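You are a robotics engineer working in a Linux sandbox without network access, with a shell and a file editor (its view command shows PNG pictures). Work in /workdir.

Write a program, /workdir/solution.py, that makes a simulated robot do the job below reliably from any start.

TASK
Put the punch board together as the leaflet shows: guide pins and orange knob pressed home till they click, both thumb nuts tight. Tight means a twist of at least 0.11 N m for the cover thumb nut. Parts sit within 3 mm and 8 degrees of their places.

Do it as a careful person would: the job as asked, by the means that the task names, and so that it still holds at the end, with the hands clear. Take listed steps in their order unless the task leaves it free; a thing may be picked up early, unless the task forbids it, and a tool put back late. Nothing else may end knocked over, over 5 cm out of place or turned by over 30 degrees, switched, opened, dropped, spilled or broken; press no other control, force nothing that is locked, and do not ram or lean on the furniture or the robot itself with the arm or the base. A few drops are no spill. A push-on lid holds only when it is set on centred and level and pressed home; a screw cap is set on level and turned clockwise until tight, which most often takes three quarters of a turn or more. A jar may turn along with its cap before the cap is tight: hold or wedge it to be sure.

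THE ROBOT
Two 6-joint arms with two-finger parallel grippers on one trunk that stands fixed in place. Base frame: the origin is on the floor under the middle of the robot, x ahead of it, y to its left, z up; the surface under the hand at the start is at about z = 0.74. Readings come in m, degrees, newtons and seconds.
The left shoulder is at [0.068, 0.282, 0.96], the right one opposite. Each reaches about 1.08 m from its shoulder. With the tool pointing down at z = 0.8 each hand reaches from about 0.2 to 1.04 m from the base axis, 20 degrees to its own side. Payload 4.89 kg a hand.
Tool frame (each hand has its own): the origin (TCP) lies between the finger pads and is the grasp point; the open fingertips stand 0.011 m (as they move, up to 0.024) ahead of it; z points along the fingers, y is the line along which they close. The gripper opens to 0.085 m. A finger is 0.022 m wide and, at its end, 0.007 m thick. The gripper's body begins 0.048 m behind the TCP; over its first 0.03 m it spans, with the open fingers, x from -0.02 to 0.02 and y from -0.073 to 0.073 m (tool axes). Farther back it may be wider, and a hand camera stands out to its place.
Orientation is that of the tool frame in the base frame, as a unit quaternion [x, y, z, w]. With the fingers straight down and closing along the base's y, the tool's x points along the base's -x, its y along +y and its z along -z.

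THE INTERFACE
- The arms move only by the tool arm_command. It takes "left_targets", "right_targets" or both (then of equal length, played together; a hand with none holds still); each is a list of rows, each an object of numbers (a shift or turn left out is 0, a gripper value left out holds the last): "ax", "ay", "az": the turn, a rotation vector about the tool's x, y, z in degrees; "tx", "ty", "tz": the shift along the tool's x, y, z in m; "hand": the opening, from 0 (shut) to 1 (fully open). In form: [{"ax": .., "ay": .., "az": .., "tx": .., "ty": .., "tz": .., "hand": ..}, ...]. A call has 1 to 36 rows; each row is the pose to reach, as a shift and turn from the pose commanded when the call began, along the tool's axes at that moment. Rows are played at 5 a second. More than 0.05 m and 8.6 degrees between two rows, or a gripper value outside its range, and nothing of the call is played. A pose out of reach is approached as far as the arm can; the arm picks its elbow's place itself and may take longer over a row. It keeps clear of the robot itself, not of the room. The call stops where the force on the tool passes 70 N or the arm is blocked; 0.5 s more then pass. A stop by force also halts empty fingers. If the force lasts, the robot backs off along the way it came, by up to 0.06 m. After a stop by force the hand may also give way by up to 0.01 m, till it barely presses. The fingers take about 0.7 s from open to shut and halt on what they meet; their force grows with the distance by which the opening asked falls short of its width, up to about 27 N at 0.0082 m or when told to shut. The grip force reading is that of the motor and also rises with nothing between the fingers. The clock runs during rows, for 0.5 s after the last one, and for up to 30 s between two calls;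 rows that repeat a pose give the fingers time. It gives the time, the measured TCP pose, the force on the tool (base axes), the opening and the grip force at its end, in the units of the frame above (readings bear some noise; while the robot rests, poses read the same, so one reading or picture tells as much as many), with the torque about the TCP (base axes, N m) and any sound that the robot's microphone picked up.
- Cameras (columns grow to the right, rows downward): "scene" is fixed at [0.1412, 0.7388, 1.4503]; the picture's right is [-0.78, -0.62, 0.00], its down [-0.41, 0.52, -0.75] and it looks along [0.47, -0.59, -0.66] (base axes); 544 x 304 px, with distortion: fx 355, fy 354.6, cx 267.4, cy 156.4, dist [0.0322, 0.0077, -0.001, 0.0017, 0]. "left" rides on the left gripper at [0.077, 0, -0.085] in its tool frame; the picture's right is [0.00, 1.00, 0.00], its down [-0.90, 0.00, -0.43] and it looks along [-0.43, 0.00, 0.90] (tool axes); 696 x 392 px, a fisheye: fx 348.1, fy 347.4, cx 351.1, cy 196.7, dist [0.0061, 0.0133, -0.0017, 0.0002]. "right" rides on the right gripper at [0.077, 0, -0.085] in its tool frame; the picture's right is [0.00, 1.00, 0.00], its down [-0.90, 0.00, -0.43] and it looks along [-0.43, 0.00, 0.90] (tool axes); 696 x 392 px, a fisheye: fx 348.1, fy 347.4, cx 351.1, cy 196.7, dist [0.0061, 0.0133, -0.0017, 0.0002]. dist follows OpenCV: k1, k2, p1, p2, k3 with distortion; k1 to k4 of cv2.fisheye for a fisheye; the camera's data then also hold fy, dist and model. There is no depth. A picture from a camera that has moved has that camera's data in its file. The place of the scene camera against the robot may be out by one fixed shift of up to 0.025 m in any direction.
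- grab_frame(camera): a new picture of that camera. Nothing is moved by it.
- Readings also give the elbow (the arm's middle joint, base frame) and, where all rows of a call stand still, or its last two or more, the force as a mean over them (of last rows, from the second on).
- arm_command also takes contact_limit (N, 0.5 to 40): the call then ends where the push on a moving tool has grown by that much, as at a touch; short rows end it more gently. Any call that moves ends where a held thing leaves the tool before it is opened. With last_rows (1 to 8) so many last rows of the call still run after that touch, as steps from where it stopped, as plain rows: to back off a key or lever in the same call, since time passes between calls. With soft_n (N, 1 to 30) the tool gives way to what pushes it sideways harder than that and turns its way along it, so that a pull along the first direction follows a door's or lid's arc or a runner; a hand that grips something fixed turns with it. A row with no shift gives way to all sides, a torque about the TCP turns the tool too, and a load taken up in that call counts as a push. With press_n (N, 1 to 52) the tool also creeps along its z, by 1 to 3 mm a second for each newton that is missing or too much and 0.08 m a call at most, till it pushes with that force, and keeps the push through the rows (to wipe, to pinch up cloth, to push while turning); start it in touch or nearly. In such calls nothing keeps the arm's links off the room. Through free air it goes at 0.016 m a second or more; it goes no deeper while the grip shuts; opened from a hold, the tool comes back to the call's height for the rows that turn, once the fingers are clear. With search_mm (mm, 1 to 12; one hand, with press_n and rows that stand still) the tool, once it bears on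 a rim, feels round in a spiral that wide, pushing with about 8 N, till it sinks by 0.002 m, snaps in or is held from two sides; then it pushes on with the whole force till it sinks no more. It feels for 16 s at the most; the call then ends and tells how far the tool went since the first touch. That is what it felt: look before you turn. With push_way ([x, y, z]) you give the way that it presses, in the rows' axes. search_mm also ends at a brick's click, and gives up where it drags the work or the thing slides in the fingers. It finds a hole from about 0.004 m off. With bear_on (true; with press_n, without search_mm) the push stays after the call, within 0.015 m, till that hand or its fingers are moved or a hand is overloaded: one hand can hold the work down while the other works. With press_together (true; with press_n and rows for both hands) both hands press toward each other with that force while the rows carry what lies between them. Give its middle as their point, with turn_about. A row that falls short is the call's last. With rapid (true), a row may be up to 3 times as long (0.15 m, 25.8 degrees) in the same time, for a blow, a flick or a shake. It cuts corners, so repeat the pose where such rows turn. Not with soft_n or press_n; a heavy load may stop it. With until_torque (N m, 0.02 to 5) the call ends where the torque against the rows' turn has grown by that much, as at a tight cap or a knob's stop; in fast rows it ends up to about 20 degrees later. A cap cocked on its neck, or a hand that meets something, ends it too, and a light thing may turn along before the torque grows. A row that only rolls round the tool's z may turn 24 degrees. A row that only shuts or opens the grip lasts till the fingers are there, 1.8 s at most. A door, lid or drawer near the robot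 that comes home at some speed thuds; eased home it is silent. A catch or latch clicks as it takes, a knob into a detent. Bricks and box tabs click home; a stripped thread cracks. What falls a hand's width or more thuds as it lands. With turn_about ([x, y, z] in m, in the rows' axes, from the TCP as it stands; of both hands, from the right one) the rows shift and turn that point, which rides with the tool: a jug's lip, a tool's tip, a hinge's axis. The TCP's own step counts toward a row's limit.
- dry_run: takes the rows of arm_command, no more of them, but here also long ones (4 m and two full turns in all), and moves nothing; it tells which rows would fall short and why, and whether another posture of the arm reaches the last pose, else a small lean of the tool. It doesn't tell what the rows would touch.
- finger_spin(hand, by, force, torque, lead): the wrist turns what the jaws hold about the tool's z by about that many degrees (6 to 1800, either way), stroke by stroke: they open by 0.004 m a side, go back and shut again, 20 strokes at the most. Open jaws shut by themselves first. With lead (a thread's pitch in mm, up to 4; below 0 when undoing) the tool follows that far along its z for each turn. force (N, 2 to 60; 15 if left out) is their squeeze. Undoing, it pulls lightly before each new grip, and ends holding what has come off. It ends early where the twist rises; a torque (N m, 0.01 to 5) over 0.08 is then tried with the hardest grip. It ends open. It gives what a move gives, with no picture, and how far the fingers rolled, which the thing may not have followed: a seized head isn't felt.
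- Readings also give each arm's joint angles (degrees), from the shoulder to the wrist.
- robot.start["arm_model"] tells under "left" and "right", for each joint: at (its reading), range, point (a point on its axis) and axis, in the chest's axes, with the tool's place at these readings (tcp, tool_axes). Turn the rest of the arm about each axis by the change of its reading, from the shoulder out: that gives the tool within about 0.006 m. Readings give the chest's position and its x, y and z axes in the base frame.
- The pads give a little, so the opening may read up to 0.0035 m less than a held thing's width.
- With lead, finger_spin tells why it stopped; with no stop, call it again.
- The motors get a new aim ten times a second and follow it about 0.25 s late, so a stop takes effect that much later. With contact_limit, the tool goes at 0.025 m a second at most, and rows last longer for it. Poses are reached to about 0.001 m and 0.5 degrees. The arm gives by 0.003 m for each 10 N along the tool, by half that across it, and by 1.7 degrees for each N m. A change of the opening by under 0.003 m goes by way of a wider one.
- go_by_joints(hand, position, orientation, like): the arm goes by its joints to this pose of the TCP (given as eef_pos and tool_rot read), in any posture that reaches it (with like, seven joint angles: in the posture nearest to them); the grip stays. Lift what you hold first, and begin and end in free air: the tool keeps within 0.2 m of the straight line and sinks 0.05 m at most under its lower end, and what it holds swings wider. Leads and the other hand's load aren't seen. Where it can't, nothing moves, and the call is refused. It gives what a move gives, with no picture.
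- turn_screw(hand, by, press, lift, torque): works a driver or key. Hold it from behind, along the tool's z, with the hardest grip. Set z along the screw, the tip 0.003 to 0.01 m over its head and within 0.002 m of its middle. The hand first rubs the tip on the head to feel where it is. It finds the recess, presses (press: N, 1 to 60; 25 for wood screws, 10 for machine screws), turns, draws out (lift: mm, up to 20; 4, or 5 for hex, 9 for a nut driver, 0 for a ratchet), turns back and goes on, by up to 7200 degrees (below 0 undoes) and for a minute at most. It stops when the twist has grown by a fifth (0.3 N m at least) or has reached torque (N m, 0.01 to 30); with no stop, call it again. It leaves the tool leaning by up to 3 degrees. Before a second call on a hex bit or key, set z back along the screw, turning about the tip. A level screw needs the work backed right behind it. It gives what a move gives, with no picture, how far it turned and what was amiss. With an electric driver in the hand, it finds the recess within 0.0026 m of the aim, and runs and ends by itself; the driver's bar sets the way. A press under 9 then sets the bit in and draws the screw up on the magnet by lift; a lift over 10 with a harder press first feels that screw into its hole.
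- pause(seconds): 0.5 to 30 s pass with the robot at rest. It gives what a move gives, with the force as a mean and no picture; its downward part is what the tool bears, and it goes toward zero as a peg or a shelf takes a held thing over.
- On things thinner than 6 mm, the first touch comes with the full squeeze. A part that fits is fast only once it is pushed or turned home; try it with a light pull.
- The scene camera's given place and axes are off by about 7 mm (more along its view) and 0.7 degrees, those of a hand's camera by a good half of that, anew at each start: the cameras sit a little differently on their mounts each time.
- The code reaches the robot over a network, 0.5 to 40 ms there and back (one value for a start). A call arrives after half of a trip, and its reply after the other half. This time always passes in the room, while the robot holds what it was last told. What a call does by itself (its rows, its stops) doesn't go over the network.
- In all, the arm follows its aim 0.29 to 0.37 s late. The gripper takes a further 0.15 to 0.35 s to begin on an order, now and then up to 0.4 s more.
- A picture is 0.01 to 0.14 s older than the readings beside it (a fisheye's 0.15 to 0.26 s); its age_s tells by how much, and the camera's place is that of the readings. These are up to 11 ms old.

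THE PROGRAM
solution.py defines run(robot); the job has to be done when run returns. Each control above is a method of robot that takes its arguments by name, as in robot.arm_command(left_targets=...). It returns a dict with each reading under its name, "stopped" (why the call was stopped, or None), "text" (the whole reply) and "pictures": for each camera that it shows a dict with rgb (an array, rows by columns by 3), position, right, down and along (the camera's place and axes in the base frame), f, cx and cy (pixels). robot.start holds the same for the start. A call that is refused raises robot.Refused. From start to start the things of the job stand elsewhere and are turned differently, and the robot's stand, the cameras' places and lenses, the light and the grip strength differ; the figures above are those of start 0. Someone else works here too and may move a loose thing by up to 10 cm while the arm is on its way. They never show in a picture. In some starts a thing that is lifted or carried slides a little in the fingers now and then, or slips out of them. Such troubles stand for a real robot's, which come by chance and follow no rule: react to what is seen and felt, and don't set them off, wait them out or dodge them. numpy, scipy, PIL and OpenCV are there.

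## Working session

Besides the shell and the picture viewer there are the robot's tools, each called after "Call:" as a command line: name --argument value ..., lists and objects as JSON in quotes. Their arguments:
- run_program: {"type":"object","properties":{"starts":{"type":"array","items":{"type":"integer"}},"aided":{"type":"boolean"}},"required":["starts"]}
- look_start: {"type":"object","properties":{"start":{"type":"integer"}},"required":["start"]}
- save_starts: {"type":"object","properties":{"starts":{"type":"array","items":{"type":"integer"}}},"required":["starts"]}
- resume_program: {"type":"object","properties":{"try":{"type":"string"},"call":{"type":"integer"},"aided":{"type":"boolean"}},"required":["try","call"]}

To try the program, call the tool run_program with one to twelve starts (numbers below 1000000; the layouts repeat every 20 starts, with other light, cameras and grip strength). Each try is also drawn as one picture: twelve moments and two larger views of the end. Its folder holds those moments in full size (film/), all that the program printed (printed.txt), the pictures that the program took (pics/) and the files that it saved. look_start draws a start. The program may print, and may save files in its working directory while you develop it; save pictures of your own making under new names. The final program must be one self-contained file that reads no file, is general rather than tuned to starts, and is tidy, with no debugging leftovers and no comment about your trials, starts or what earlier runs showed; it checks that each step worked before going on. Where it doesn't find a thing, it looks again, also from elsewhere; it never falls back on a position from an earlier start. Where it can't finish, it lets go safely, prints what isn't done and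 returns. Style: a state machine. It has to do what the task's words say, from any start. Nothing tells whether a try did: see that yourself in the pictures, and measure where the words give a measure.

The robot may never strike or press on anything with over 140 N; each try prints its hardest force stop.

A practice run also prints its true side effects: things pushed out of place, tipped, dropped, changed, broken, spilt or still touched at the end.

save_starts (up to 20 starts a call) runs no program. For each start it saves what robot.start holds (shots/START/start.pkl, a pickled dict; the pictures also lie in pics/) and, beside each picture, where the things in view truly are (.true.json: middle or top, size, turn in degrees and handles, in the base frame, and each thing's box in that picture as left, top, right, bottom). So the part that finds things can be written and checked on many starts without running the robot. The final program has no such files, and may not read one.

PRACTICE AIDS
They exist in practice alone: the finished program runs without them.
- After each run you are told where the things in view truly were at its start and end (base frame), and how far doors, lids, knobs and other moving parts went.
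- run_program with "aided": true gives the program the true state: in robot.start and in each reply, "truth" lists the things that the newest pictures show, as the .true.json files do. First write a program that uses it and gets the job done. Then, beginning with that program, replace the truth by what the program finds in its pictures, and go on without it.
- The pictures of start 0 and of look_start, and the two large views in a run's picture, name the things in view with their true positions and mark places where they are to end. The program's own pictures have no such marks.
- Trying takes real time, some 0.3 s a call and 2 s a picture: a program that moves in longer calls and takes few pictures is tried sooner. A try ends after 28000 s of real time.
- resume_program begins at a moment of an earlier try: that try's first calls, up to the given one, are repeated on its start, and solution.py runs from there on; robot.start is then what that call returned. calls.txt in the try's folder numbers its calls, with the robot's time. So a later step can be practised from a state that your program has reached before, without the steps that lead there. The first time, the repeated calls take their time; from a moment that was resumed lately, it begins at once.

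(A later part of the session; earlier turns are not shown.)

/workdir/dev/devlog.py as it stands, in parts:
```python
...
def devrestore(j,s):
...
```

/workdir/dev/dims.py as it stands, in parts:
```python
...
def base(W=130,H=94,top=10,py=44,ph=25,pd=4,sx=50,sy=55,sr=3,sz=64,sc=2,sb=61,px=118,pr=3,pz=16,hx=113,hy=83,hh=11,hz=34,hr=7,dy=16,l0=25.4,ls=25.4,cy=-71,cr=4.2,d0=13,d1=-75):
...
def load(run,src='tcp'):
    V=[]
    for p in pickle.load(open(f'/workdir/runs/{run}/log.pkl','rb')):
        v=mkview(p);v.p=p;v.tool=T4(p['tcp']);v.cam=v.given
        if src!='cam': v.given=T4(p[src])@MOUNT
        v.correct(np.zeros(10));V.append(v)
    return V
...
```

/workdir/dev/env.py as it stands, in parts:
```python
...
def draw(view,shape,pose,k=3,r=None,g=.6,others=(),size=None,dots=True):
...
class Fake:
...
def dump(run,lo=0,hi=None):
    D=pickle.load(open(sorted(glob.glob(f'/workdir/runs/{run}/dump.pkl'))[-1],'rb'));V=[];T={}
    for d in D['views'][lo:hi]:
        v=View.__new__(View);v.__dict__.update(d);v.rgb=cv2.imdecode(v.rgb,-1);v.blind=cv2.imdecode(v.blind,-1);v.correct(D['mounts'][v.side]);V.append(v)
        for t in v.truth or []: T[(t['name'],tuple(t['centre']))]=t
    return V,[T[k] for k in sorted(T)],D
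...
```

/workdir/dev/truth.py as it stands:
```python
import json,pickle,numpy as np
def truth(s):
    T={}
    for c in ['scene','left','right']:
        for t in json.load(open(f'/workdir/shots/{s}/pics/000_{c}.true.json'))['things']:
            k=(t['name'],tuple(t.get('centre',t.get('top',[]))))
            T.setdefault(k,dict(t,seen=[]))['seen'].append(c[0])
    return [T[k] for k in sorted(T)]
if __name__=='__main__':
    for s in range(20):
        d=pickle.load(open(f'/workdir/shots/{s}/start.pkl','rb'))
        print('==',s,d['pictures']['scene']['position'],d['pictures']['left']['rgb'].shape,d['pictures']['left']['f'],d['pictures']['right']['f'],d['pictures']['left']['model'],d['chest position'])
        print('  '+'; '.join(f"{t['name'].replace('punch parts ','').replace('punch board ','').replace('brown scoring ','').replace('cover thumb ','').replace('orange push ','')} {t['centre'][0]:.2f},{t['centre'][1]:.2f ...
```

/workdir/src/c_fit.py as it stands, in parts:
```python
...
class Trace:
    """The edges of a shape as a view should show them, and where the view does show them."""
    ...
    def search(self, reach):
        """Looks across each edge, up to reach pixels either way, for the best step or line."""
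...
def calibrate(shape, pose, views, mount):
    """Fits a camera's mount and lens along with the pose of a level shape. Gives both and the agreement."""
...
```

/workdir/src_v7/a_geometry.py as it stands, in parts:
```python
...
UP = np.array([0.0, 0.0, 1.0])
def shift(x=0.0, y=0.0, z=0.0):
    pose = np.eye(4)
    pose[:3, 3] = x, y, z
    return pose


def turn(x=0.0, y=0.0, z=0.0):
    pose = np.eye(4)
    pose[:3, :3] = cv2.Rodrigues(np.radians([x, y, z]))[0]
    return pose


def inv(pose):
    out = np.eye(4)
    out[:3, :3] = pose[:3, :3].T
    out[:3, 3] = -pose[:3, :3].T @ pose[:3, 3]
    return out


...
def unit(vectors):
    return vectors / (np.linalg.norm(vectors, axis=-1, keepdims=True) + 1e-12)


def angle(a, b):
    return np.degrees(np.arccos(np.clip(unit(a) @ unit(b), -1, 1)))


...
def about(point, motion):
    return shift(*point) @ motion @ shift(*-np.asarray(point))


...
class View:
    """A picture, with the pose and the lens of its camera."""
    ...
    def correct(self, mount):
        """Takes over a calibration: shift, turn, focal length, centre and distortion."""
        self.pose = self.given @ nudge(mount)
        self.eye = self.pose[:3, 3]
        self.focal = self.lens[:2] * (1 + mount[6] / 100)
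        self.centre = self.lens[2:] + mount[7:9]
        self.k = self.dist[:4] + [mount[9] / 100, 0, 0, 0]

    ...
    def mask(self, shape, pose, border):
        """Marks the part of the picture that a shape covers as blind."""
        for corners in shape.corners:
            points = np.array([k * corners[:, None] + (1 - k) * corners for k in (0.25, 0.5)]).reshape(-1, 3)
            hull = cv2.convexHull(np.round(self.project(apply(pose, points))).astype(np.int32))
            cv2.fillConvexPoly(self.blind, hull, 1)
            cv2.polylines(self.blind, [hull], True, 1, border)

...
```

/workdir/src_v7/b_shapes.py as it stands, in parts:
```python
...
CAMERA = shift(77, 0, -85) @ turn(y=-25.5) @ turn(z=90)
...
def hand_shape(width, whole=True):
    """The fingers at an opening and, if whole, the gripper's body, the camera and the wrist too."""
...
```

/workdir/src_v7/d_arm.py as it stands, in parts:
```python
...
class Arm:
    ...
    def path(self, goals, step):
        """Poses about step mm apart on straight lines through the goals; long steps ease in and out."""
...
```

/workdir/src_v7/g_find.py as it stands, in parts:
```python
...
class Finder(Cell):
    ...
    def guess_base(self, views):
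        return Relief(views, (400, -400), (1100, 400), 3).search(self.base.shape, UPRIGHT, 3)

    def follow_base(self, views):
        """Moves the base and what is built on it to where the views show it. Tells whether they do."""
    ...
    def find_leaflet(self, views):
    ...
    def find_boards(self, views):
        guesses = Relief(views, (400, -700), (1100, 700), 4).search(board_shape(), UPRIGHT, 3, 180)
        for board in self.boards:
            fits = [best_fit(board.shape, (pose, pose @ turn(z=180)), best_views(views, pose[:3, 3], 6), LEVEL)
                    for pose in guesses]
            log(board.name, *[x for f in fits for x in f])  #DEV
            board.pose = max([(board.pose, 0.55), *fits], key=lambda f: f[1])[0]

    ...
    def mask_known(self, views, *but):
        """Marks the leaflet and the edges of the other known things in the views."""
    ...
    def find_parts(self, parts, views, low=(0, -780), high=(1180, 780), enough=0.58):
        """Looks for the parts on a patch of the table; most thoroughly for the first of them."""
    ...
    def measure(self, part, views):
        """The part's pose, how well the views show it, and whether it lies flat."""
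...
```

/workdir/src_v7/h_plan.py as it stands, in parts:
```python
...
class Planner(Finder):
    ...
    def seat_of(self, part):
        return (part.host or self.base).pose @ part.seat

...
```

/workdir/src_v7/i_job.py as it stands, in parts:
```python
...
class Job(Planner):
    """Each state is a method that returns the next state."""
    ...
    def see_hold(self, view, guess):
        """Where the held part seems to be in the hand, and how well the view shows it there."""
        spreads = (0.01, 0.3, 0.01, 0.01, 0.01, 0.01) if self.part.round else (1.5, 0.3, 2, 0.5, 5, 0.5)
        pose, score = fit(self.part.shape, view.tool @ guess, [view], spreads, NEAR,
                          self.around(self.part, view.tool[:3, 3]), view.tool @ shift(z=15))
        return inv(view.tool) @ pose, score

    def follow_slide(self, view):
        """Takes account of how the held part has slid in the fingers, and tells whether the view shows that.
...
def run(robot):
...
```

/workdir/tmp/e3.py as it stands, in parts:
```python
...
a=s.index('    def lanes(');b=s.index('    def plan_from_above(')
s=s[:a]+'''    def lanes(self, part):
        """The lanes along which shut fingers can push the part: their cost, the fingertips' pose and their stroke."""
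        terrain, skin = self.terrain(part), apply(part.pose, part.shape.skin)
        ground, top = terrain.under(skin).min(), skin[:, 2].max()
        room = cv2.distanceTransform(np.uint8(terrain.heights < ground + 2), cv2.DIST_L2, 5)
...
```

```bash
cd /workdir && cat dev/env.py; cat dev/slidetest.py; cat dev/refind.py
```

```text
import sys,pickle,glob,time,json,os
sys.path.insert(0,'/workdir/dev')
from mont import mont,crop
from truth import truth
for _f in sorted(glob.glob('/workdir/src/*.py')): exec(compile(open(_f).read(),_f,'exec'))
np.set_printoptions(suppress=True,linewidth=200,precision=2)
def T4(t):
    T=shift(*t[0]*1000);T[:3,:3]=t[1];return T
def closeups():
    V=[];m=pickle.load(open('/workdir/tmp/m9t.pkl','rb'))
    for run in('004_start9','005_start9'):
        for p in pickle.load(open(f'/workdir/runs/{run}/log.pkl','rb')):
            tool=T4(p['tcp']);v=View(p,tool@CAMERA);v.tool=tool;v.tag=p['tag'];v.side=p['hand'];v.correct(m[v.side]);v.mask(hand_shape(85,False),tool,5);V.append(v)
    return lambda *t:[v for v in V if v.tag in t]
def draw(view,shape,pose,k=3,r=None,g=.6,others=(),size=None,dots=True):
    t=Trace(view,shape,pose,others)
    if len(t.points)<2: return np.zeros((10,10,3),np.uint8)
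    t.search(2);lo,hi=t.pixels.min(0),t.pixels.max(0);c=(lo+hi)/2
    r=r or (hi-lo).max()/2+8
    if size: k=size/2/r
    im=np.ascontiguousarray(crop(view.rgb,c,r,k,g))
    for p,q,o in zip(t.pixels,t.quality,t.offset) if dots else ():
        x=(p-c+r)*k;cv2.circle(im,(int(x[0]*16),int(x[1]*16)),12,(0,255,0) if q>.4 and abs(o)<.8 else (255,0,0),-1,cv2.LINE_AA,4)
    return im
def ps(p): return '(%.1f %.1f %.1f | %.1f %.1f %.1f)'%(*p[:3,3],*Rotation.from_matrix(p[:3,:3]).as_euler('ZYX',degrees=True))
class Fake:
    def __init__(s,n): s.start=pickle.load(open(f'/workdir/shots/{n%20}/start.pkl','rb'))
def survey(s,run='006'):
    D,T=pickle.load(open(glob.glob(f'/workdir/runs/*_start{s}/survey.pkl')[0],'rb'));V=[]
    for d in D: v=View.__new__(View);v.__dict__.update(d);V.append(v)
    return V,T
exec(open('/workdir/dev/devlog.py').read())
def dump(run,lo=0,hi=None):
    D=pickle.load(open(sorted(glob.glob(f'/workdir/runs/{run}/dump.pkl'))[-1],'rb'));V=[];T={}
    for d in D['views'][lo:hi]:
        v=View.__new__(View);v.__dict__.update(d);v.rgb=cv2.imdecode(v.rgb,-1);v.blind=cv2.imdecode(v.blind,-1);v.correct(D['mounts'][v.side]);V.append(v)
        for t in v.truth or []: T[(t['name'],tuple(t['centre']))]=t
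    return V,[T[k] for k in sorted(T)],D
SETS=[0,1,2,23,24,5,26,7,8,29,30,31,32,13,34,35,36,17,38,39]
def dataset(s):
    if s<20:
        V,T=survey(s);m=pickle.load(open('/workdir/tmp/cal.pkl','rb'))[s]
        for v in V: v.correct(m[v.side]);v.state='cal' if v.tag=='cal' else 'survey'
    else: V,T,_=dump(f'009_start{s}')
    for v in V: v.blind[:]=0;v.mask(hand_shape(85,False),v.tool,7)
    return V,T
exec(open('dev/env.py').read())
N=['die b','guide','guide','spring','spring','notch','inch f','centim','head','thumb','thumb','knob','stylus']
if not os.path.exists('tmp/hand.pkl'):
    C=[]
    for d in sorted(glob.glob('runs/013*/dump.pkl')):
        run=d.split('/')[1];V,T,D=dump(run);S=D['snaps']
        for a,b in zip(S,S[1:]):
            if a['state']=='pick' and b['state'] in('carry','lay_down') and b['v']<len(V) and V[b['v']].state==b['state']:
                o=[]
                for v in V[b['v']-1],V[b['v']]:
                    t=min([t for t in v.truth if N[a['part']] in t['name']],key=lambda t:np.linalg.norm(np.array(t['centre'])*1000-v.tool[:3,3]));o.append((apply(inv(v.tool),np.array(t['centre'])*1000),t['tilt']))
                C.append((run,a['part'],V[b['v']-1],V[b['v']],b['things'][4+a['part']]['in_hand'],o))
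    pickle.dump(C,open('tmp/hand.pkl','wb'))
C=pickle.load(open('tmp/hand.pkl','rb'));P=leaflet_parts()
def pinB(): return Shape(1).rod(0,0,3,2,35.5,False).ring(0,0,.5,2.3).ring(0,0,37,2.3)
def springB():
    s=spring_shape()
    for z in (2.9,5.6,8.2,10.9): s.ring(0,0,z,5.8)
    return s
def curve(shape,v,ih,down,ds):
    return np.array([agreement(traces_of(shape,v.tool@shift(*d*down)@ih,[v],2)) for d in ds])
ds=np.arange(-4,8.1,.5)
for run,k,v0,v1,ih,o in sorted(C,key=lambda c:N[c[1]]):
    if len(sys.argv)>1 and N[k] not in sys.argv[1:]: continue
    down=unit(-v1.tool[2,:3]*(1,0,1));out=[]
    for shape in [P[k].shape]+([pinB()] if k in(1,2) else [springB()] if k in (3,4) else []):
        for v in v0,v1:
            c=curve(shape,v,ih,down,ds);c=ndimage.gaussian_filter1d(c,1);out.append('%4.1f(%.2f/%.2f)'%(ds[c.argmax()],c.max(),c[8]))
    print(run[-2:],N[k],v1.n,'true0',(o[0][0]-apply(ih,P[k].shape.middle))[::2].round(1),'slide',(o[1][0]-o[0][0])[::2].round(1),o[1][1],*out)
"""refind.py RUN ... : repeats the search / locate states of tries on their recorded views"""
exec(open('dev/env.py').read());cv2.setNumThreads(1)
N=['die b','guide','guide','spring','spring','notch','inch f','centim','head','thumb','thumb','knob','stylus']
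for arg in sys.argv[2:]:
    run,*only=arg.split(':');V,T,D=dump(run);S=D['snaps']+[dict(v=len(V))];last=None
    for a,b in zip(S,S[1:]):
        if a['state']==sys.argv[1] and b['v']>a['v'] and (not only or str(a['v']) in only):
            j=Job(Fake(int(run.split('start')[1])));devrestore(j,dict(a,state='search'));p=j.part;vs=V[a['v']:b['v']];t0=time.time();_ST['echo']=bool(os.environ.get('ECHO'))
            tr=list({tuple(t['centre']):t for v in vs for t in v.truth if N[a['part']] in t['name']}.values());sc=[]
            if sys.argv[1]=='search':
                p.pose=None;j.follow_base(vs) if np.linalg.norm(j.last_seen-j.base.middle)<200 else 0
                j.find_parts([p],vs,j.last_seen[:2]-200,j.last_seen[:2]+200,.7)
                if p.pose is not None: sc=['%.2f'%j.recognise(p,p.pose,best_views(vs,p.middle,4))[1]]
            else: p.pose,*sc=j.measure(p,j.mask_known(vs,p));sc[0]='%.2f'%sc[0]
            m=j.last_seen if p.pose is None else p.middle;t=min(tr,key=lambda t:np.linalg.norm(np.array(t['centre'])*1000-m),default=None)
            print(run,a['v'],p.name,'NONE' if p.pose is None else 'tilt %d'%angle(p.pose[:3,2],UP),*sc,t and ('true',t['tilt'],(np.array(t['centre'])*1000-m).round(1)),'%.0fs'%(time.time()-t0),flush=True)
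```

```bash
cd /workdir && cat > dev/finalviews.py <<'E'
exec(open('/workdir/dev/env.py').read());cv2.setNumThreads(1)
def finalviews(run,widths={}):
    """views of a final run by call number, calibrated; and a Job that knows base, boards, leaflet"""
    d='/workdir/runs/'+run;P=sorted(glob.glob(d+'/pics/*.png'),key=lambda p:int(p.split('/')[-1].split('_')[0]))[3:]
    C=[int(l.split()[0]) for l in open(d+'/calls.txt') if 'grab_frame' in l];V={}
    for c,p in zip(C,P):
        j=json.load(open(p[:-3]+'json'));j['rgb']=cv2.imread(p)[...,::-1].copy();cam=shift(*np.array(j['position'])*1000)
        cam[:3,:3]=Rotation.from_matrix(np.array([j['right'],j['down'],j['along']]).T).as_matrix()
        v=View(j,cam);v.tool=cam@inv(CAMERA);v.side='left' if 'left' in p else 'right';v.n=c;V[c]=v
    J=Job(Fake(int(run.split('start')[1])));L=list(V.values())
    for v in L[:34]: v.mask(hand_shape(85,False),v.tool,35)
    J.base.pose=J.guess_base(L[:18])[0]
    for arm in reversed(J.arms):
        sh=[v for v in L[:34] if v.side==arm.side and Trace(v,J.base.shape,J.base.pose).share>.5]
        J.base.pose,arm.mount,sc=calibrate(J.base.shape,J.base.pose,sh,arm.mount)
        for v in L:
            if v.side==arm.side: v.correct(arm.mount);v.blind[:]=0;v.mask(hand_shape(widths.get(v.n,85),False),v.tool,5)
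    J.find_leaflet(L[:34]);J.find_boards(L[:34]);return J,V
E
cat > tmp/a172.py <<'E'
exec(open('/workdir/dev/finalviews.py').read())
J,V=finalviews('032_start172',{c:12 for c in range(476,513)})
J.follow_base([V[519],V[521]])
for p in J.parts[:-1]: p.pose=J.seat_of(p);p.done=True
pickle.dump((J,V),open('tmp/j172.pkl','wb'))
_ST['echo']=1
p=J.part=J.parts[-1]
for off in (0,4,8):
    p.pose=shift(635-off*.87,166-off*.5,746)
    vs=J.mask_known([V[528],V[530]],p)
    print(off,J.measure(p,vs)[1:])
vs=[V[c] for c in range(532,543,2)];p.pose=None;ls=np.array([629,162,800.])
J.find_parts([p],vs,ls[:2]-200,ls[:2]+200,.7)
ims=[draw(V[c],p.shape,shift(635,166,746),size=380) for c in (528,530,532,534,536,538,540,542)]
cv2.imwrite('tmp/a.png',np.vstack([np.hstack([cv2.resize(i,(380,380)) for i in ims[k:k+4]]) for k in (0,4)])[...,::-1])
E
python3 tmp/a172.py
```

```text
[0 t0 v0]    rec stylus (636.4 167.2 745.2 | 17.3 -0.2 0.1) 0.74 [ 0.16  0.06 -1.16] 2.00 0 0
[0 t0 v0]    flat (636.2 167.1 746.0 | -90.2 -0.0 0.0) 0.71 True
[0 t0 v0]    rec stylus (636.2 167.1 746.0 | -90.2 -0.0 0.0) 0.71 [ 0.16  0.06 -1.16] 2.00 0 0
0 (np.float64(0.7424245660026676), True)
[0 t0 v0]    rec stylus (636.4 167.2 745.2 | 5.9 -0.2 0.1) 0.74 [ 0.16  0.06 -1.16] 2.00 0 0
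[0 t0 v0]    flat (636.2 167.1 746.0 | -55.9 -0.0 0.0) 0.72 True
[0 t0 v0]    rec stylus (636.2 167.1 746.0 | -55.9 -0.0 0.0) 0.72 [ 0.16  0.06 -1.16] 2.00 0 0
4 (np.float64(0.7382083385894874), True)
[0 t0 v0]    rec stylus (625.5 161.4 746.9 | -16.8 0.8 -0.7) 0.23 [ 0.15  0.08 -0.85] 2.00 0 0
[0 t0 v0]    flat (625.9 160.7 746.0 | -90.0 -0.0 -0.0) 0.28 True
[0 t0 v0]    rec stylus (625.9 160.7 746.0 | -90.0 -0.0 -0.0) 0.28 [ 0.14  0.07 -0.87] 2.00 0 0
8 (np.float64(0.2803099354898041), True)
[0 t0 v0]    stand stylus (763.8 -493.4 746.0 | -93.0 0.0 -0.0) 0.00
[0 t0 v0]    rec stylus (480.7 93.1 746.9 | 179.4 2.9 88.4) 0.54 [ 0.22  0.28 -0.44] 1.78 0 0
[0 t0 v0]    rec stylus (481.1 99.6 748.9 | 179.6 -13.3 97.1) 0.51 [ 0.22  0.29 -0.44] 1.53 0 0
[0 t0 v0]    rec stylus (480.6 122.3 746.5 | 0.3 16.0 91.2) 0.51 [ 0.22  0.28 -0.59] 2.00 0 0
[0 t0 v0]    rec stylus (481.4 112.5 740.5 | -177.4 13.3 94.7) 0.50 [ 0.22  0.29 -0.4 ] 1.37 0 0
[0 t0 v0]    rec stylus (479.5 88.6 737.5 | 1.5 -0.2 85.2) 0.47 [ 0.21  0.27 -0.46] 2.01 0 0
[0 t0 v0]    rec stylus (480.3 76.5 740.0 | -0.0 14.5 88.6) 0.47 [ 0.21  0.26 -0.45] 2.10 0 0
[0 t0 v0]    rec stylus (480.6 129.7 744.7 | -0.0 5.0 86.9) 0.51 [ 0.22  0.28 -0.59] 2.00 0 0
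[0 t0 v0]    rec stylus (480.6 69.8 747.1 | 179.8 14.2 90.5) 0.51 [ 0.22  0.29 -0.45] 2.00 0 0
[0 t0 v0]    rec stylus (481.4 58.9 751.7 | -177.7 -0.4 105.1) 0.51 [ 0.22  0.3  -0.48] 2.00 0 0
[0 t0 v0]    rec stylus (481.6 79.3 789.4 | -176.2 7.3 116.6) 0.45 [ 0.22  0.29 -0.46] 2.00 0 0
[0 t0 v0]    rec stylus (480.5 103.2 737.7 | 0.5 0.8 36.6) 0.46 [ 0.23  0.28 -0.58] 1.69 0 0
[0 t0 v0]    rec stylus (481.4 70.8 781.7 | -179.6 -0.0 115.0) 0.46 [ 0.22  0.29 -0.46] 2.00 0 0
[0 t0 v0] found stylus (480.7 93.1 746.9 | 179.4 2.9 88.4) 0.54
```

View /workdir/tmp/a.png

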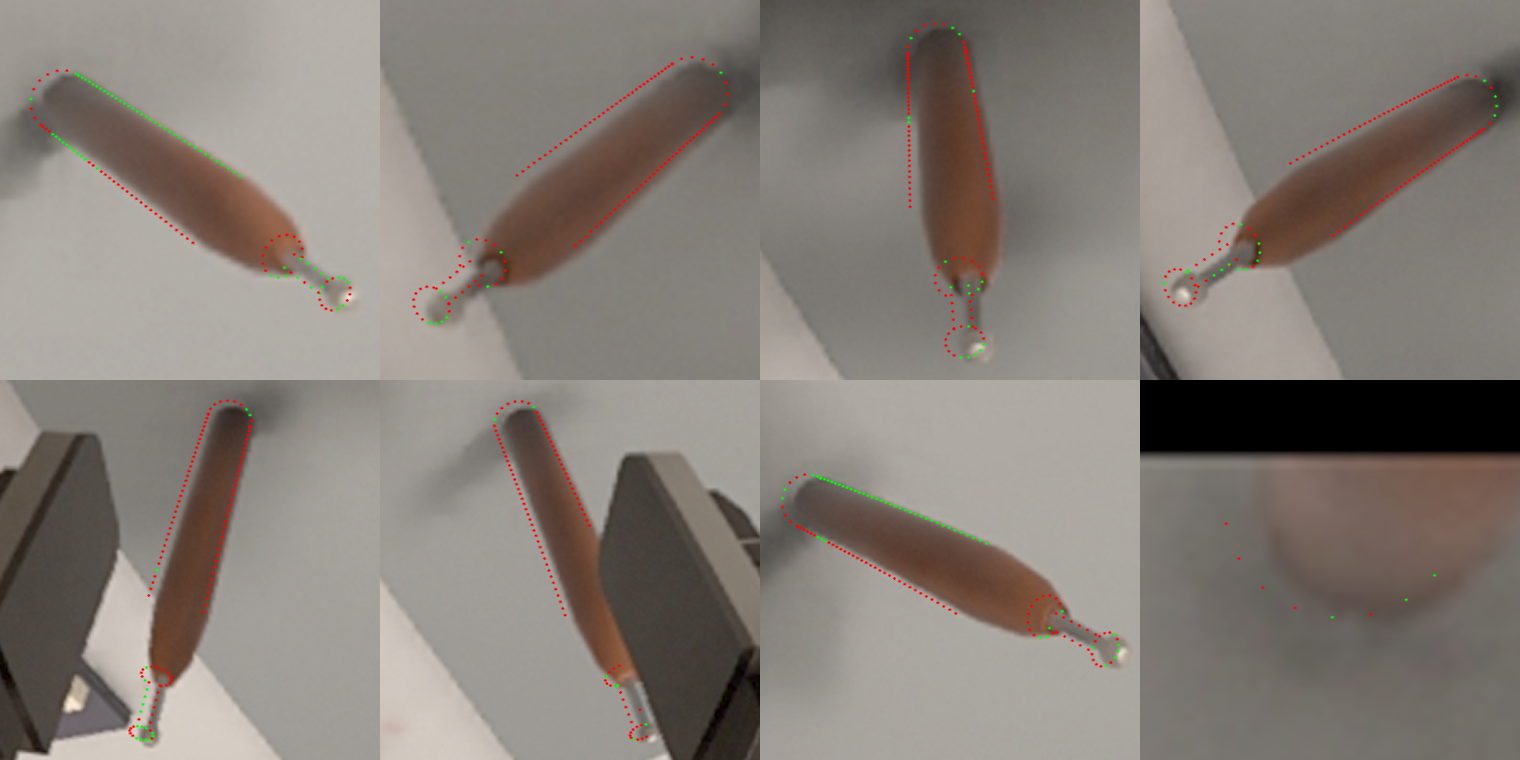

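```bash
cd /workdir && grep -h -A12 "STATE pick stylus" runs/031_start152/log.txt | cut -c1-220; cat > tmp/b172.py <<'E'
exec(open('/workdir/dev/finalviews.py').read())
J,V=pickle.load(open('tmp/j172.pkl','rb'))
p=J.part=J.parts[-1];J.held=p
_,_,D=dump('031_start152',0,1);s=[s for s in D['snaps'] if s['state']=='carry' and s['part']==12][0];ih=s['things'][16]['in_hand'];print(ps(ih))
ims=[]
for c in (476,478,487,490,499,503,512):
    v=V[c];R=[];t0=time.time()
    for by in np.arange(-8,22,1.):
        for tilt in np.arange(-12,12.1,1.5):
            g=about((0,0,15),turn(y=tilt))@shift(z=by)@ih;s,sc=J.see_hold(v,g);R.append((sc,by,tilt,s))
    R.sort(key=lambda r:-r[0]);z=[r for r in R if r[2]==0][0]
    print(c,[(round(r[0],2),r[1],r[2]) for r in R[:4]+[z]].__repr__().replace('np.float64',''),'foot',(inv(J.seat_of(p))@v.tool@R[0][3])[:3,3],round(time.time()-t0,1))
    ims.append(cv2.resize(draw(v,p.shape,v.tool@R[0][3],size=760,g=.45),(760,760))[:,270:490])
cv2.imwrite('tmp/a.png',np.hstack(ims)[...,::-1])
E
python3 tmp/b172.py
```

```text
[411 t1203 v128] STATE pick stylus
[411 t1203 v128] plan True 0.33 right hold (0.0 -0.0 72.3 | -0.0 0.0 180.0) pick (763.2 -493.4 818.4 | 158.1 -0.3 -179.7) put (756.6 -176.0 822.3 | -178.0 0.0 180.0) 26 0
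[414 t1208 v129] hover (762.9 -493.6 746.0 | -93.0 -0.1 -0.2) 0.61 0.16
[415 t1214 v129] down (0.4 0.3 -0.4 | -0.2 0.1 0.3) [ 0.3  0.3 -0.1]
[415 t1214 v129] STATE grasp stylus
[416 t1215 v129] gripped 12.00 [-0.12 -0.03 -0.08]
[417 t1217 v129] STATE carry stylus
[417 t1217 v129]    route 26 [852. 831. 824. 824. 824. 824. 824. 824. 856.] 10.92
[421 t1228 v130] slide False [-0.   -0.17  1.  ] [-0.  0.  0.] 0.46 w 12.00 expect [ 756.01 -176.48  836.56] 
[421 t1228 v130] base (665.9 -69.7 739.9 | -86.2 0.0 0.0) 0.85
[421 t1228 v130] STATE insert stylus
[424 t1237 v130] home 0.24 [0.74 0.2 ] [-0.1 -0.5  0.3]
[424 t1237 v130] STATE release stylus
(-0.5 0.0 72.7 | -0.0 0.0 180.0)
476 [((0.57), (4.0), (-4.5)), ((0.55), (5.0), (-4.5)), ((0.52), (3.0), (-4.5)), ((0.49), (9.0), (-6.0)), ((0.42), (7.0), (0.0))] foot [-0.4   5.31 30.84] 6.1
478 [((0.55), (4.0), (-4.5)), ((0.52), (3.0), (-6.0)), ((0.51), (5.0), (-4.5)), ((0.51), (2.0), (-7.5)), ((0.44), (6.0), (0.0))] foot [-0.3   5.42 30.75] 5.2
487 [((0.54), (1.0), (-4.5)), ((0.54), (2.0), (-3.0)), ((0.51), (2.0), (-4.5)), ((0.5), (3.0), (-1.5)), ((0.46), (3.0), (0.0))] foot [-1.32  5.88 45.56] 5.3
490 [((0.57), (1.0), (-4.5)), ((0.54), (2.0), (-4.5)), ((0.51), (3.0), (-4.5)), ((0.5), (2.0), (-3.0)), ((0.46), (3.0), (0.0))] foot [-0.58  5.45 30.63] 5.5
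499 [((0.48), (2.0), (-1.5)), ((0.48), (-2.0), (-7.5)), ((0.48), (1.0), (-3.0)), ((0.45), (0.0), (-4.5)), ((0.42), (3.0), (0.0))] foot [-1.39  2.14 44.42] 4.8
503 [((0.53), (-2.0), (-7.5)), ((0.49), (1.0), (-3.0)), ((0.49), (0.0), (-4.5)), ((0.48), (2.0), (-1.5)), ((0.46), (3.0), (0.0))] foot [-1.64  7.97 31.31] 5.0
512 [((0.57), (-3.0), (-4.5)), ((0.57), (-4.0), (-4.5)), ((0.53), (-7.0), (-3.0)), ((0.51), (-6.0), (-3.0)), ((0.44), (-1.0), (0.0))] foot [-347.65 -100.25   19.8 ] 4.1
```

View /workdir/tmp/a.png

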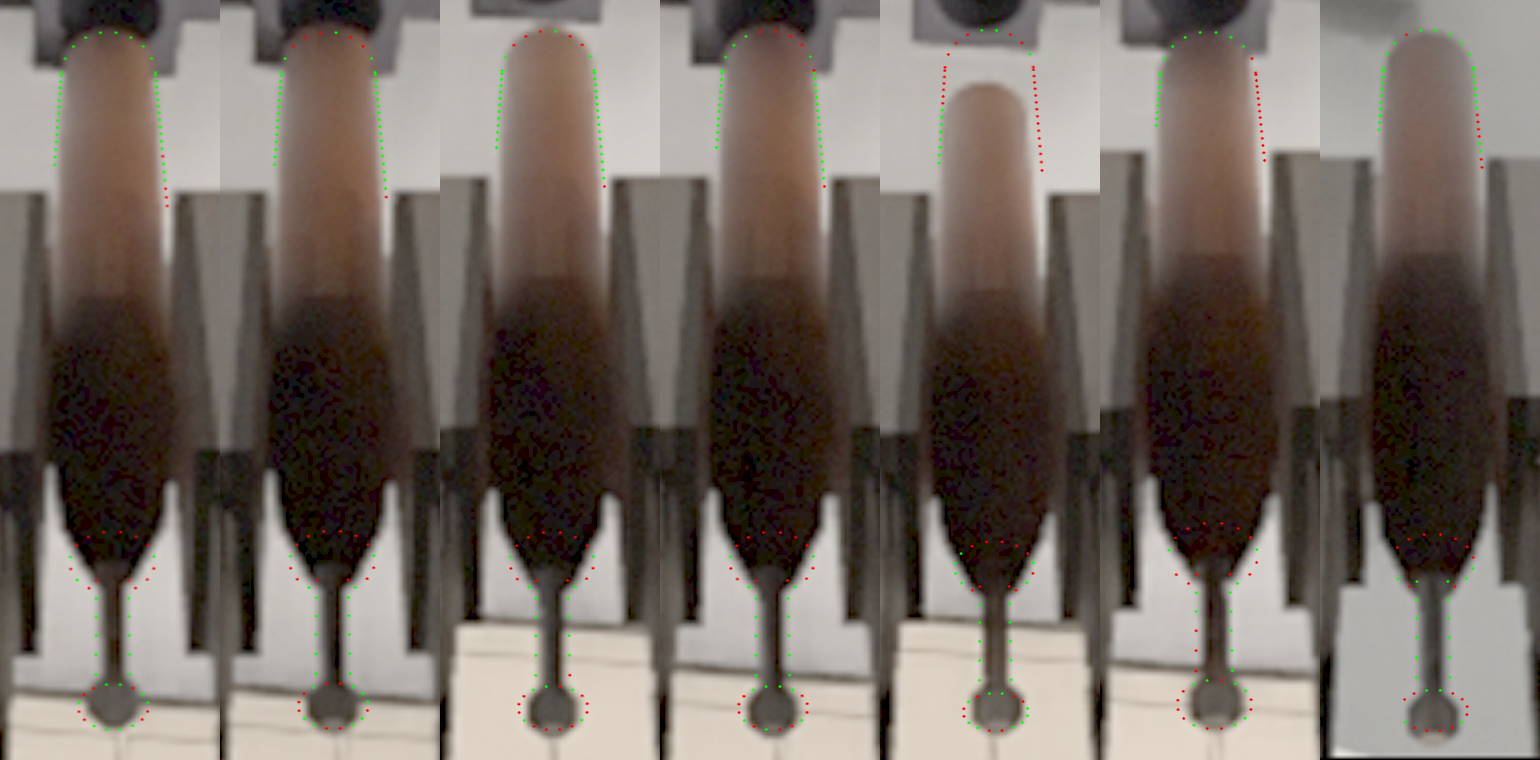

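```bash
cd /workdir && cat > tmp/c172.py <<'E'
exec(open('/workdir/dev/finalviews.py').read())
def est(J,v,ih,tag,tilts=(0,-4,4,-8,8)):
    p=J.part;seat=J.seat_of(p);foot=(v.tool@ih)[2,3]-seat[2,3]
    slid=shift(*(p.stroke-foot)*v.tool[2,:3])@ih;down=unit(-v.tool[2,:3]*(1,0,1));ac=np.cross((0,1,0),down);R=[];t0=time.time()
    for x in np.arange(-10,10.1,1):
        for t in tilts:
            s,sc=J.see_hold(v,shift(*x*ac)@about((0,0,15),turn(y=t))@slid);R.append((round(float(sc),2),float(x),t,s))
    R.sort(key=lambda r:-r[0]);z=[r for r in R if r[1]==0==r[2]][0];nt=[r for r in R if r[2]==0][0]
    print(tag,p.name[-6:],'early %.1f'%(foot-p.stroke),[r[:3] for r in R[:3]],'notilt',nt[:2],'zero',z[0],'foot',(inv(seat)@v.tool@R[0][3])[:2,3],'%.1fs'%(time.time()-t0),flush=True)
    return R[0][3]
J,V=pickle.load(open('tmp/j172.pkl','rb'))
p=J.part=J.parts[-1];J.held=p;ih=shift(-.5,0,72.7)@turn(x=180);ims=[]
for c in (478,490,503):
    s=est(J,V[c],ih,c);ims.append(cv2.resize(draw(V[c],p.shape,V[c].tool@s,size=760,g=.45),(760,760))[:,270:490])
cv2.imwrite('tmp/a.png',np.hstack(ims)[...,::-1])
import re
for d in sorted(glob.glob('runs/01[5-8]*/log.txt')+glob.glob('runs/02[0-7]*/log.txt')+glob.glob('runs/031*/log.txt')):
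    cur=None;cases=[];L=open(d).readlines()
    for i,l in enumerate(L):
        m=re.search(r'\[(\d+) t\d+ v(\d+)\] STATE (\w+) (.*)',l)
        if m: cur=m.groups()
        m=re.search(r'v(\d+)\] home (\S+)',l)
        if m:
            st={'pin':9.7,'spring':28,'nut':10.3,'knob':10,'stylus':22}.get(cur[3].split()[-1])
            if st and float(m[2])>st+1.5: cases.append((int(cur[0]),int(m[1]),[x.split('] ',1)[1].strip()[:32] for x in L[i:i+8] if 'searched' in x or 'again' in x]))
    run=d.split('/')[1]
    if not cases or not os.path.exists(f'runs/{run}/dump.pkl'): continue
    VV,T,D=dump(run)
    for n,vi,info in cases:
        s=[s for s in D['snaps'] if s['n']==n and s['state']=='insert'][0]
        if vi>=len(VV) or VV[vi].state!='insert': continue
        j=Job(Fake(int(run.split('start')[1])));devrestore(j,s)
        est(j,VV[vi],j.part.in_hand,run+' '+str(info))
E
python3 tmp/c172.py
```

```text
478 stylus early 12.6 [(0.62, -8.0, 0), (0.56, -7.0, 0), (0.55, -7.0, 4)] notilt (0.62, -8.0) zero 0.29 foot [-0.57  8.55] 1.6s
490 stylus early 9.4 [(0.63, -8.0, 0), (0.57, -7.0, 0), (0.52, -9.0, 0)] notilt (0.63, -8.0) zero 0.22 foot [-0.84  8.82] 1.4s
503 stylus early 6.8 [(0.54, -7.0, -4), (0.48, -9.0, -8), (0.48, -8.0, -4)] notilt (0.47, -5.0) zero 0.36 foot [-2.06 12.17] 1.2s
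015_start60 ['searched 7.17 [1.68 0.08] [-1.  '] e knob early 1.4 [(0.48, -1.0, 0), (0.42, -4.0, 8), (0.4, -2.0, 4)] notilt (0.48, -1.0) zero 0.17 foot [-0.91 -1.51] 1.3s
015_start60 ['searched 6.17 [ 1.99 -0.15] [0.6'] e knob early 1.0 [(0.49, -1.0, 0), (0.39, 0.0, -4), (0.37, -2.0, 4)] notilt (0.49, -1.0) zero 0.21 foot [-1.24 -1.23] 1.3s
015_start60 ['searched 6.98 [ 1.47 -1.29] [-1.'] e knob early 1.4 [(0.46, 0.0, 0), (0.41, -1.0, 0), (0.4, -1.0, 4)] notilt (0.46, 0.0) zero 0.46 foot [-2.19 -2.56] 1.4s
015_start60 ['searched 6.28 [2.11 0.02] [1.4 1'] e knob early 1.3 [(0.46, 0.0, 0), (0.41, 10.0, -8), (0.4, -2.0, 4)] notilt (0.46, 0.0) zero 0.46 foot [-0.99 -1.85] 1.4s
015_start60 ['searched 11.46 [1.59 2.37] [-0.3'] e knob early 3.5 [(0.39, -1.0, 0), (0.38, -2.0, 0), (0.36, -4.0, 8)] notilt (0.39, -1.0) zero 0.19 foot [-0.68 -1.97] 1.3s
015_start60 ['searched 6.26 [1.58 0.1 ] [-0.3 '] e knob early 1.2 [(0.46, -2.0, 0), (0.43, -1.0, -4), (0.39, -1.0, 0)] notilt (0.46, -2.0) zero 0.2 foot [-2.    0.11] 1.3s
015_start60 ['searched 11.38 [ 1.09 -1.74] [-0'] e knob early 1.3 [(0.35, -2.0, 0), (0.35, -1.0, -4), (0.32, -2.0, 4)] notilt (0.35, -2.0) zero 0.16 foot [-0.92 -1.26] 1.2s
015_start64 ['searched 0.83 [ 1.08 -0.31] [-0.'] e knob early 1.2 [(0.55, -1.0, 0), (0.42, 2.0, -8), (0.41, -4.0, 8)] notilt (0.55, -1.0) zero 0.28 foot [-1.07 -1.02] 1.6s
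015_start76 ['searched 29.00 [ 0.78 -0.58] [ 0'] stylus early 9.8 [(0.64, 4.0, 0), (0.6, 5.0, 0), (0.5, 3.0, 0)] notilt (0.64, 4.0) zero 0.33 foot [ 1.87 -3.07] 1.2s
015_start76 ['searched 18.69 [-4.23 -5.28] [-0'] stylus early 7.4 [(0.61, 4.0, 0), (0.55, 2.0, 0), (0.53, 5.0, 4)] notilt (0.61, 4.0) zero 0.34 foot [ 0.81 -4.16] 1.1s
015_start77 ['searched 10.33 [ 2.71 -6.61] [0.'] e knob early 2.1 [(0.62, -2.0, 0), (0.52, -1.0, -4), (0.51, -3.0, 4)] notilt (0.62, -2.0) zero 0.23 foot [ 1.72 -4.9 ] 1.3s
015_start77 ['searched 12.20 [-2.13 -2.24] [-0'] e knob early 3.1 [(0.42, -1.0, -8), (0.38, 6.0, 4), (0.38, 7.0, -4)] notilt (0.37, -3.0) zero 0.26 foot [ 1.94 -6.39] 1.3s
015_start77 ['searched 6.53 [-2.62  4.05] [-0.'] e knob early 2.2 [(0.49, -2.0, 0), (0.49, -1.0, -4), (0.46, 0.0, -8)] notilt (0.49, -2.0) zero 0.14 foot [ 0.5  -3.96] 1.3s
015_start77 ['searched 5.08 [-6.57  3.06] [1.7'] e knob early 1.8 [(0.44, -5.0, 8), (0.43, -2.0, 0), (0.39, -3.0, 4)] notilt (0.43, -2.0) zero 0.22 foot [ 0.53 -0.38] 1.5s
015_start77 ['searched 6.66 [-2.51  1.53] [1.7'] e knob early 2.1 [(0.57, -2.0, 0), (0.47, -3.0, 4), (0.47, -1.0, -4)] notilt (0.57, -2.0) zero 0.22 foot [ 1.27 -4.36] 1.3s
015_start77 ['searched 6.40 [0.88 3.89] [-3.  '] e knob early 2.0 [(0.56, -1.0, 0), (0.47, -1.0, 4), (0.44, -4.0, 8)] notilt (0.56, -1.0) zero 0.25 foot [ 1.42 -1.79] 1.4s
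015_start77 ['searched 6.21 [-4.35  3.37] [0.2'] e knob early 1.0 [(0.57, -2.0, 8), (0.4, -2.0, 4), (0.4, -1.0, 4)] notilt (0.31, -6.0) zero 0.26 foot [ 0.87 -4.5 ] 1.4s
015_start77 ['searched 4.92 [-7.98  2.78] [-0.'] e knob early 1.8 [(0.56, -3.0, 0), (0.51, -4.0, 4), (0.5, -2.0, -4)] notilt (0.56, -3.0) zero 0.2 foot [ 0.64 -5.5 ] 1.3s
015_start77 ['searched 5.05 [-1.54  3.36] [-0.'] e knob early 2.0 [(0.49, -1.0, 0), (0.41, -4.0, 8), (0.36, 0.0, -4)] notilt (0.49, -1.0) zero 0.22 foot [ 0.92 -1.51] 1.4s
015_start78 ['searched 3.77 [ 4.23 -0.62] [-0.'] e knob early 1.6 [(0.6, -1.0, 0), (0.49, -4.0, 8), (0.44, 0.0, -4)] notilt (0.6, -1.0) zero 0.22 foot [-0.84 -0.49] 1.8s
018_start112 ['again 11.38 [ 0.5  -0.21] [0.2 0', 'searched 4.38 [4.6  0.09] [-0.1 '] de pin early 1.8 [(0.53, 6.0, -8), (0.52, 4.0, 8), (0.52, 5.0, 8)] notilt (0.48, -2.0) zero 0.45 foot [-0.44 -1.03] 0.9s
018_start114 ['again 12.49 [-0.06 -0.65] [-0.6 ', 'searched 2.39 [0.34 0.15] [-0.3 '] de pin early 3.4 [(0.76, 1.0, 0), (0.73, 2.0, 8), (0.7, 0.0, -8)] notilt (0.76, 1.0) zero 0.18 foot [-0.78  1.57] 1.2s
023_start134 ['again 17.67 [ 0.4 -1. ] [0.5 0.1', 'searched 9.37 [ 4.3 -5.8] [ 2.  '] de pin early 8.1 [(0.54, 2.0, -4), (0.53, 3.0, 8), (0.51, 2.0, -8)] notilt (0.4, 9.0) zero 0.11 foot [-1.34 -0.3 ] 0.8s
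023_start134 ['again 14.18 [-1.17 -0.82] [0.  0', 'searched 8.98 [-1.07  4.88] [0.4'] de pin early 4.6 [(0.6, -5.0, -8), (0.5, -4.0, 0), (0.43, -7.0, 0)] notilt (0.5, -4.0) zero 0.17 foot [-8.3  -2.92] 0.7s
023_start134 ['again 11.58 [0.9  0.02] [-0.4  0', 'searched 9.98 [ 5.9  -2.38] [ 0.'] de pin early 1.9 [(0.46, -1.0, 0), (0.44, -2.0, -8), (0.44, 0.0, 8)] notilt (0.46, -1.0) zero 0.27 foot [-1.55 -0.8 ] 0.7s
023_start134 ['again 11.82 [1.19 0.41] [0.2 0. ', 'searched 7.02 [ 4.09 -1.79] [ 0.'] de pin early 2.1 [(0.45, -8.0, 0), (0.45, -8.0, 4), (0.43, -9.0, 4)] notilt (0.45, -8.0) zero 0.28 foot [-2.96 -7.51] 0.9s
023_start134 ['again 16.45 [ 0.45 -0.17] [-0.2 ', 'searched 11.75 [3.75 3.33] [ 0.2'] de pin early 6.9 [(0.75, 2.0, 4), (0.74, 1.0, -8), (0.51, 1.0, -4)] notilt (0.51, 2.0) zero 0.18 foot [-1.57  3.36] 0.7s
023_start134 ['again 11.54 [0.74 0.86] [ 0.5 -1', 'searched 7.04 [0.04 0.76] [ 0.3 '] de pin early 2.0 [(0.61, 1.0, 0), (0.56, 1.0, 4), (0.48, -7.0, -4)] notilt (0.61, 1.0) zero 0.17 foot [0.76 0.53] 0.7s
031_start143 ['again 6.57 [ 0.36 -0.42] [ 0.5 -'] de pin early 5.4 [(0.54, 5.0, -4), (0.51, 6.0, 4), (0.5, 8.0, -4)] notilt (0.47, 5.0) zero 0.07 foot [-2.64 -0.77] 1.0s
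```

View /workdir/tmp/a.png

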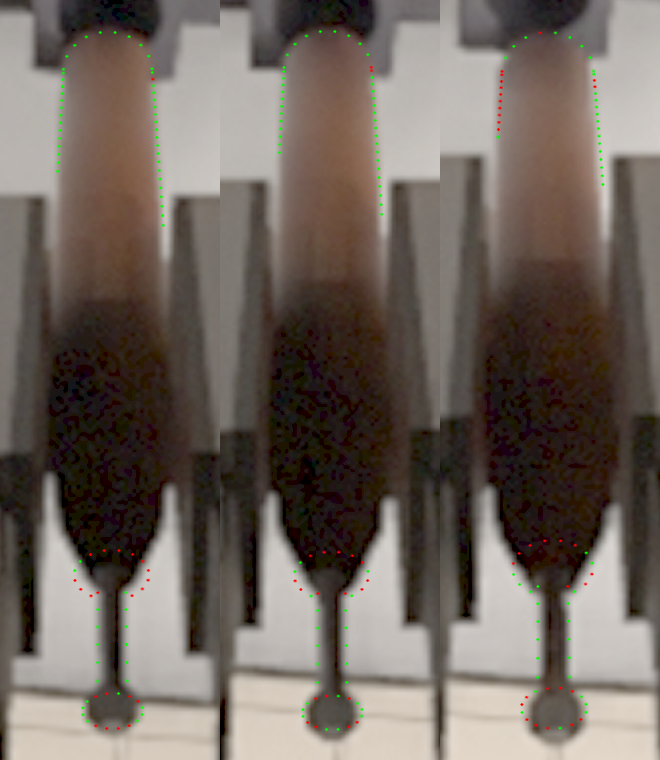

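```bash
cd /workdir && cat > tmp/d172.py <<'E'
exec(open('/workdir/dev/finalviews.py').read())
import re
from multiprocessing import Pool
def one(d):
    cur=None;cases=[];L=open(d).readlines();out=[]
    for i,l in enumerate(L):
        m=re.search(r'\[(\d+) t\d+ v(\d+)\] STATE (\w+) (.*)',l)
        if m: cur=m.groups()
        m=re.search(r'v(\d+)\] home (\S+)',l)
        if m and cur[3].split()[-1] in ('pin','spring','nut','knob','stylus'):
            info=[x.split('] ',1)[1].strip()[:27] for x in L[i:i+8] if 'searched' in x or 'again' in x or '] dab' in x]
            if info: cases.append((int(cur[0]),int(m[1]),info))
    run=d.split('/')[1]
    if not cases or not os.path.exists(f'runs/{run}/dump.pkl'): return out
    VV,T,D=dump(run)
    for n,vi,info in cases[:4]:
        s=[s for s in D['snaps'] if s['n']==n and s['state']=='insert'][0]
        if vi>=len(VV) or VV[vi].state!='insert': continue
        J=Job(Fake(int(run.split('start')[1])));devrestore(J,s);v=VV[vi];p=J.part
        if J.as_seen is None: J.as_seen=p.in_hand
        J.follow_slide(v);ih=p.in_hand
        early=(v.tool@ih)[2,3]-J.seat_of(p)[2,3]-p.stroke;up=v.tool[2,:3];ac=unit(np.cross(up,(0,1,0)))
        R=[(J.see_hold(v,shift(*x*ac-early*up)@ih)[1],x) for x in range(-11,12)];b=max(R,key=lambda r:r[0]+.07*(r[1]==0));now=J.see_hold(v,ih)[1]
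        out.append('%s %s lean %d early %.1f now %.2f best %.2f x %d %s %s'%(p.name[-6:],run,angle(up,-UP),early,now,*b,'FIRE' if b[0]>max(.52,now+.07) and abs(b[1])>2 else '',info))
    return out
with Pool(4) as P: O=P.map(one,sorted(glob.glob('runs/01[5-8]*/log.txt')+glob.glob('runs/02[0-7]*/log.txt')+glob.glob('runs/031*/log.txt')))
print('\n'.join(sorted(sum(O,[]))))
E
python3 tmp/d172.py | cut -c1-150
```

```text
de pin 015_start60 lean 0 early -1.2 now 0.25 best 0.47 x 0  ['searched -0.40 [-0.35 -0.1 ']
de pin 017_start108 lean 0 early 0.2 now 0.41 best 0.42 x 0  ['again 4.21 [ 0.07 -0.67] [ ']
de pin 018_start112 lean 38 early 0.1 now 0.39 best 0.42 x 0  ['again 9.54 [0.46 0.08] [0.4', 'searched -0.46 [ 0.06 -1.02']
de pin 018_start112 lean 45 early 1.8 now 0.28 best 0.45 x 0  ['again 11.38 [ 0.5  -0.21] [', 'searched 4.38 [4.6  0.09] [']
de pin 018_start113 lean 37 early -1.0 now 0.41 best 0.41 x 0  ['again 4.13 [ 0.15 -0.27] [0']
de pin 018_start114 lean 45 early 3.4 now 0.72 best 0.76 x 1  ['again 12.49 [-0.06 -0.65] [', 'searched 2.39 [0.34 0.15] [']
de pin 023_start134 lean 0 early 1.9 now 0.17 best 0.46 x -1  ['again 11.58 [0.9  0.02] [-0', 'searched 9.98 [ 5.9  -2.38]']
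de pin 023_start134 lean 0 early 4.6 now 0.57 best 0.50 x -4  ['again 14.18 [-1.17 -0.82] [', 'searched 8.98 [-1.07  4.88]']
de pin 023_start134 lean 0 early 8.1 now 0.08 best 0.46 x 11  ['again 17.67 [ 0.4 -1. ] [0.', 'searched 9.37 [ 4.3 -5.8] [']
de pin 023_start134 lean 38 early 2.1 now 0.41 best 0.45 x -8  ['again 11.82 [1.19 0.41] [0.', 'searched 7.02 [ 4.09 -1.79]']
de pin 023_start137 lean 0 early -0.2 now 0.21 best 0.58 x -1  ['again 9.48 [1.43 0.65] [0.9', 'searched -0.52 [0.23 0.35] ']
de pin 027_start134 lean 0 early -0.0 now 0.30 best 0.31 x 0  ['again 3.67 [-0.4  0.7] [ 1.']
de pin 031_start143 lean 0 early -3.1 now 0.34 best 0.47 x 5  ['again 6.57 [ 0.36 -0.42] [ ']
e knob 015_start60 lean 1 early 1.0 now 0.40 best 0.49 x -1  ['searched 6.17 [ 1.99 -0.15]']
e knob 015_start60 lean 1 early 1.4 now 0.39 best 0.48 x -1  ['searched 7.17 [1.68 0.08] [']
e knob 015_start64 lean 1 early 1.2 now 0.46 best 0.55 x -1  ['searched 0.83 [ 1.08 -0.31]']
e knob 015_start77 lean 2 early -1.7 now 0.29 best 0.35 x -3  ['searched 3.43 [-6.12  2.96]']
e knob 015_start77 lean 2 early 2.2 now 0.38 best 0.49 x -2  ['searched 6.53 [-2.62  4.05]']
e knob 015_start77 lean 3 early 2.1 now 0.46 best 0.62 x -2  ['searched 10.33 [ 2.71 -6.61']
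e knob 015_start77 lean 3 early 3.1 now 0.38 best 0.37 x -3  ['searched 12.20 [-2.13 -2.24']
e knob 015_start78 lean 0 early -2.0 now 0.24 best 0.29 x 4  ['searched 3.87 [ 2.88 -3.71]']
e knob 015_start78 lean 0 early 1.6 now 0.48 best 0.60 x -1  ['searched 3.77 [ 4.23 -0.62]']
e knob 023_start132 lean 3 early -2.1 now 0.28 best 0.41 x 2  ['again 7.80 [-0.48 -1.06] [0', 'searched 7.50 [0.93 0.2 ] [']
e knob 023_start132 lean 3 early -3.4 now 0.48 best 0.37 x 0  ['again 6.60 [ 0.23 -0.44] [0', 'searched 4.90 [-0.06 -0.69]']
e knob 031_start147 lean 0 early -3.1 now 0.47 best 0.38 x 3  ['again 6.82 [-0.75  0.86] [-', 'dab 1.32 0 [0.2  0.44] [-0.']
e knob 031_start154 lean 0 early -3.8 now 0.40 best 0.32 x 6  ['again 6.15 [1.33 0.46] [ 0.', 'dab 2.55 0 [ 0.55 -0.03] [-']
mb nut 015_start60 lean 0 early -2.0 now 0.57 best 0.50 x 2  ['searched 6.29 [-0.52  0.05]']
mb nut 016_start66 lean 0 early -1.9 now 0.47 best 0.54 x 1  ['again 6.00 [0.18 0.18] [-0.']
mb nut 016_start79 lean 0 early -1.7 now 0.53 best 0.52 x 1  ['again 6.80 [ 0.09 -0.24] [ ']
mb nut 018_start116 lean 0 early -1.3 now 0.55 best 0.49 x 1  ['again 6.65 [ 0.1  -0.02] [-']
spring 017_start101 lean 0 early -2.0 now 0.56 best 0.60 x 0  ['again -1.33 [-0.11  0.06] [']
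stylus 015_start76 lean 0 early -2.1 now 0.57 best 0.61 x 4  ['searched 18.69 [-4.23 -5.28']
stylus 015_start76 lean 0 early -3.7 now 0.56 best 0.64 x 4 FIRE ['searched 29.00 [ 0.78 -0.58']
```

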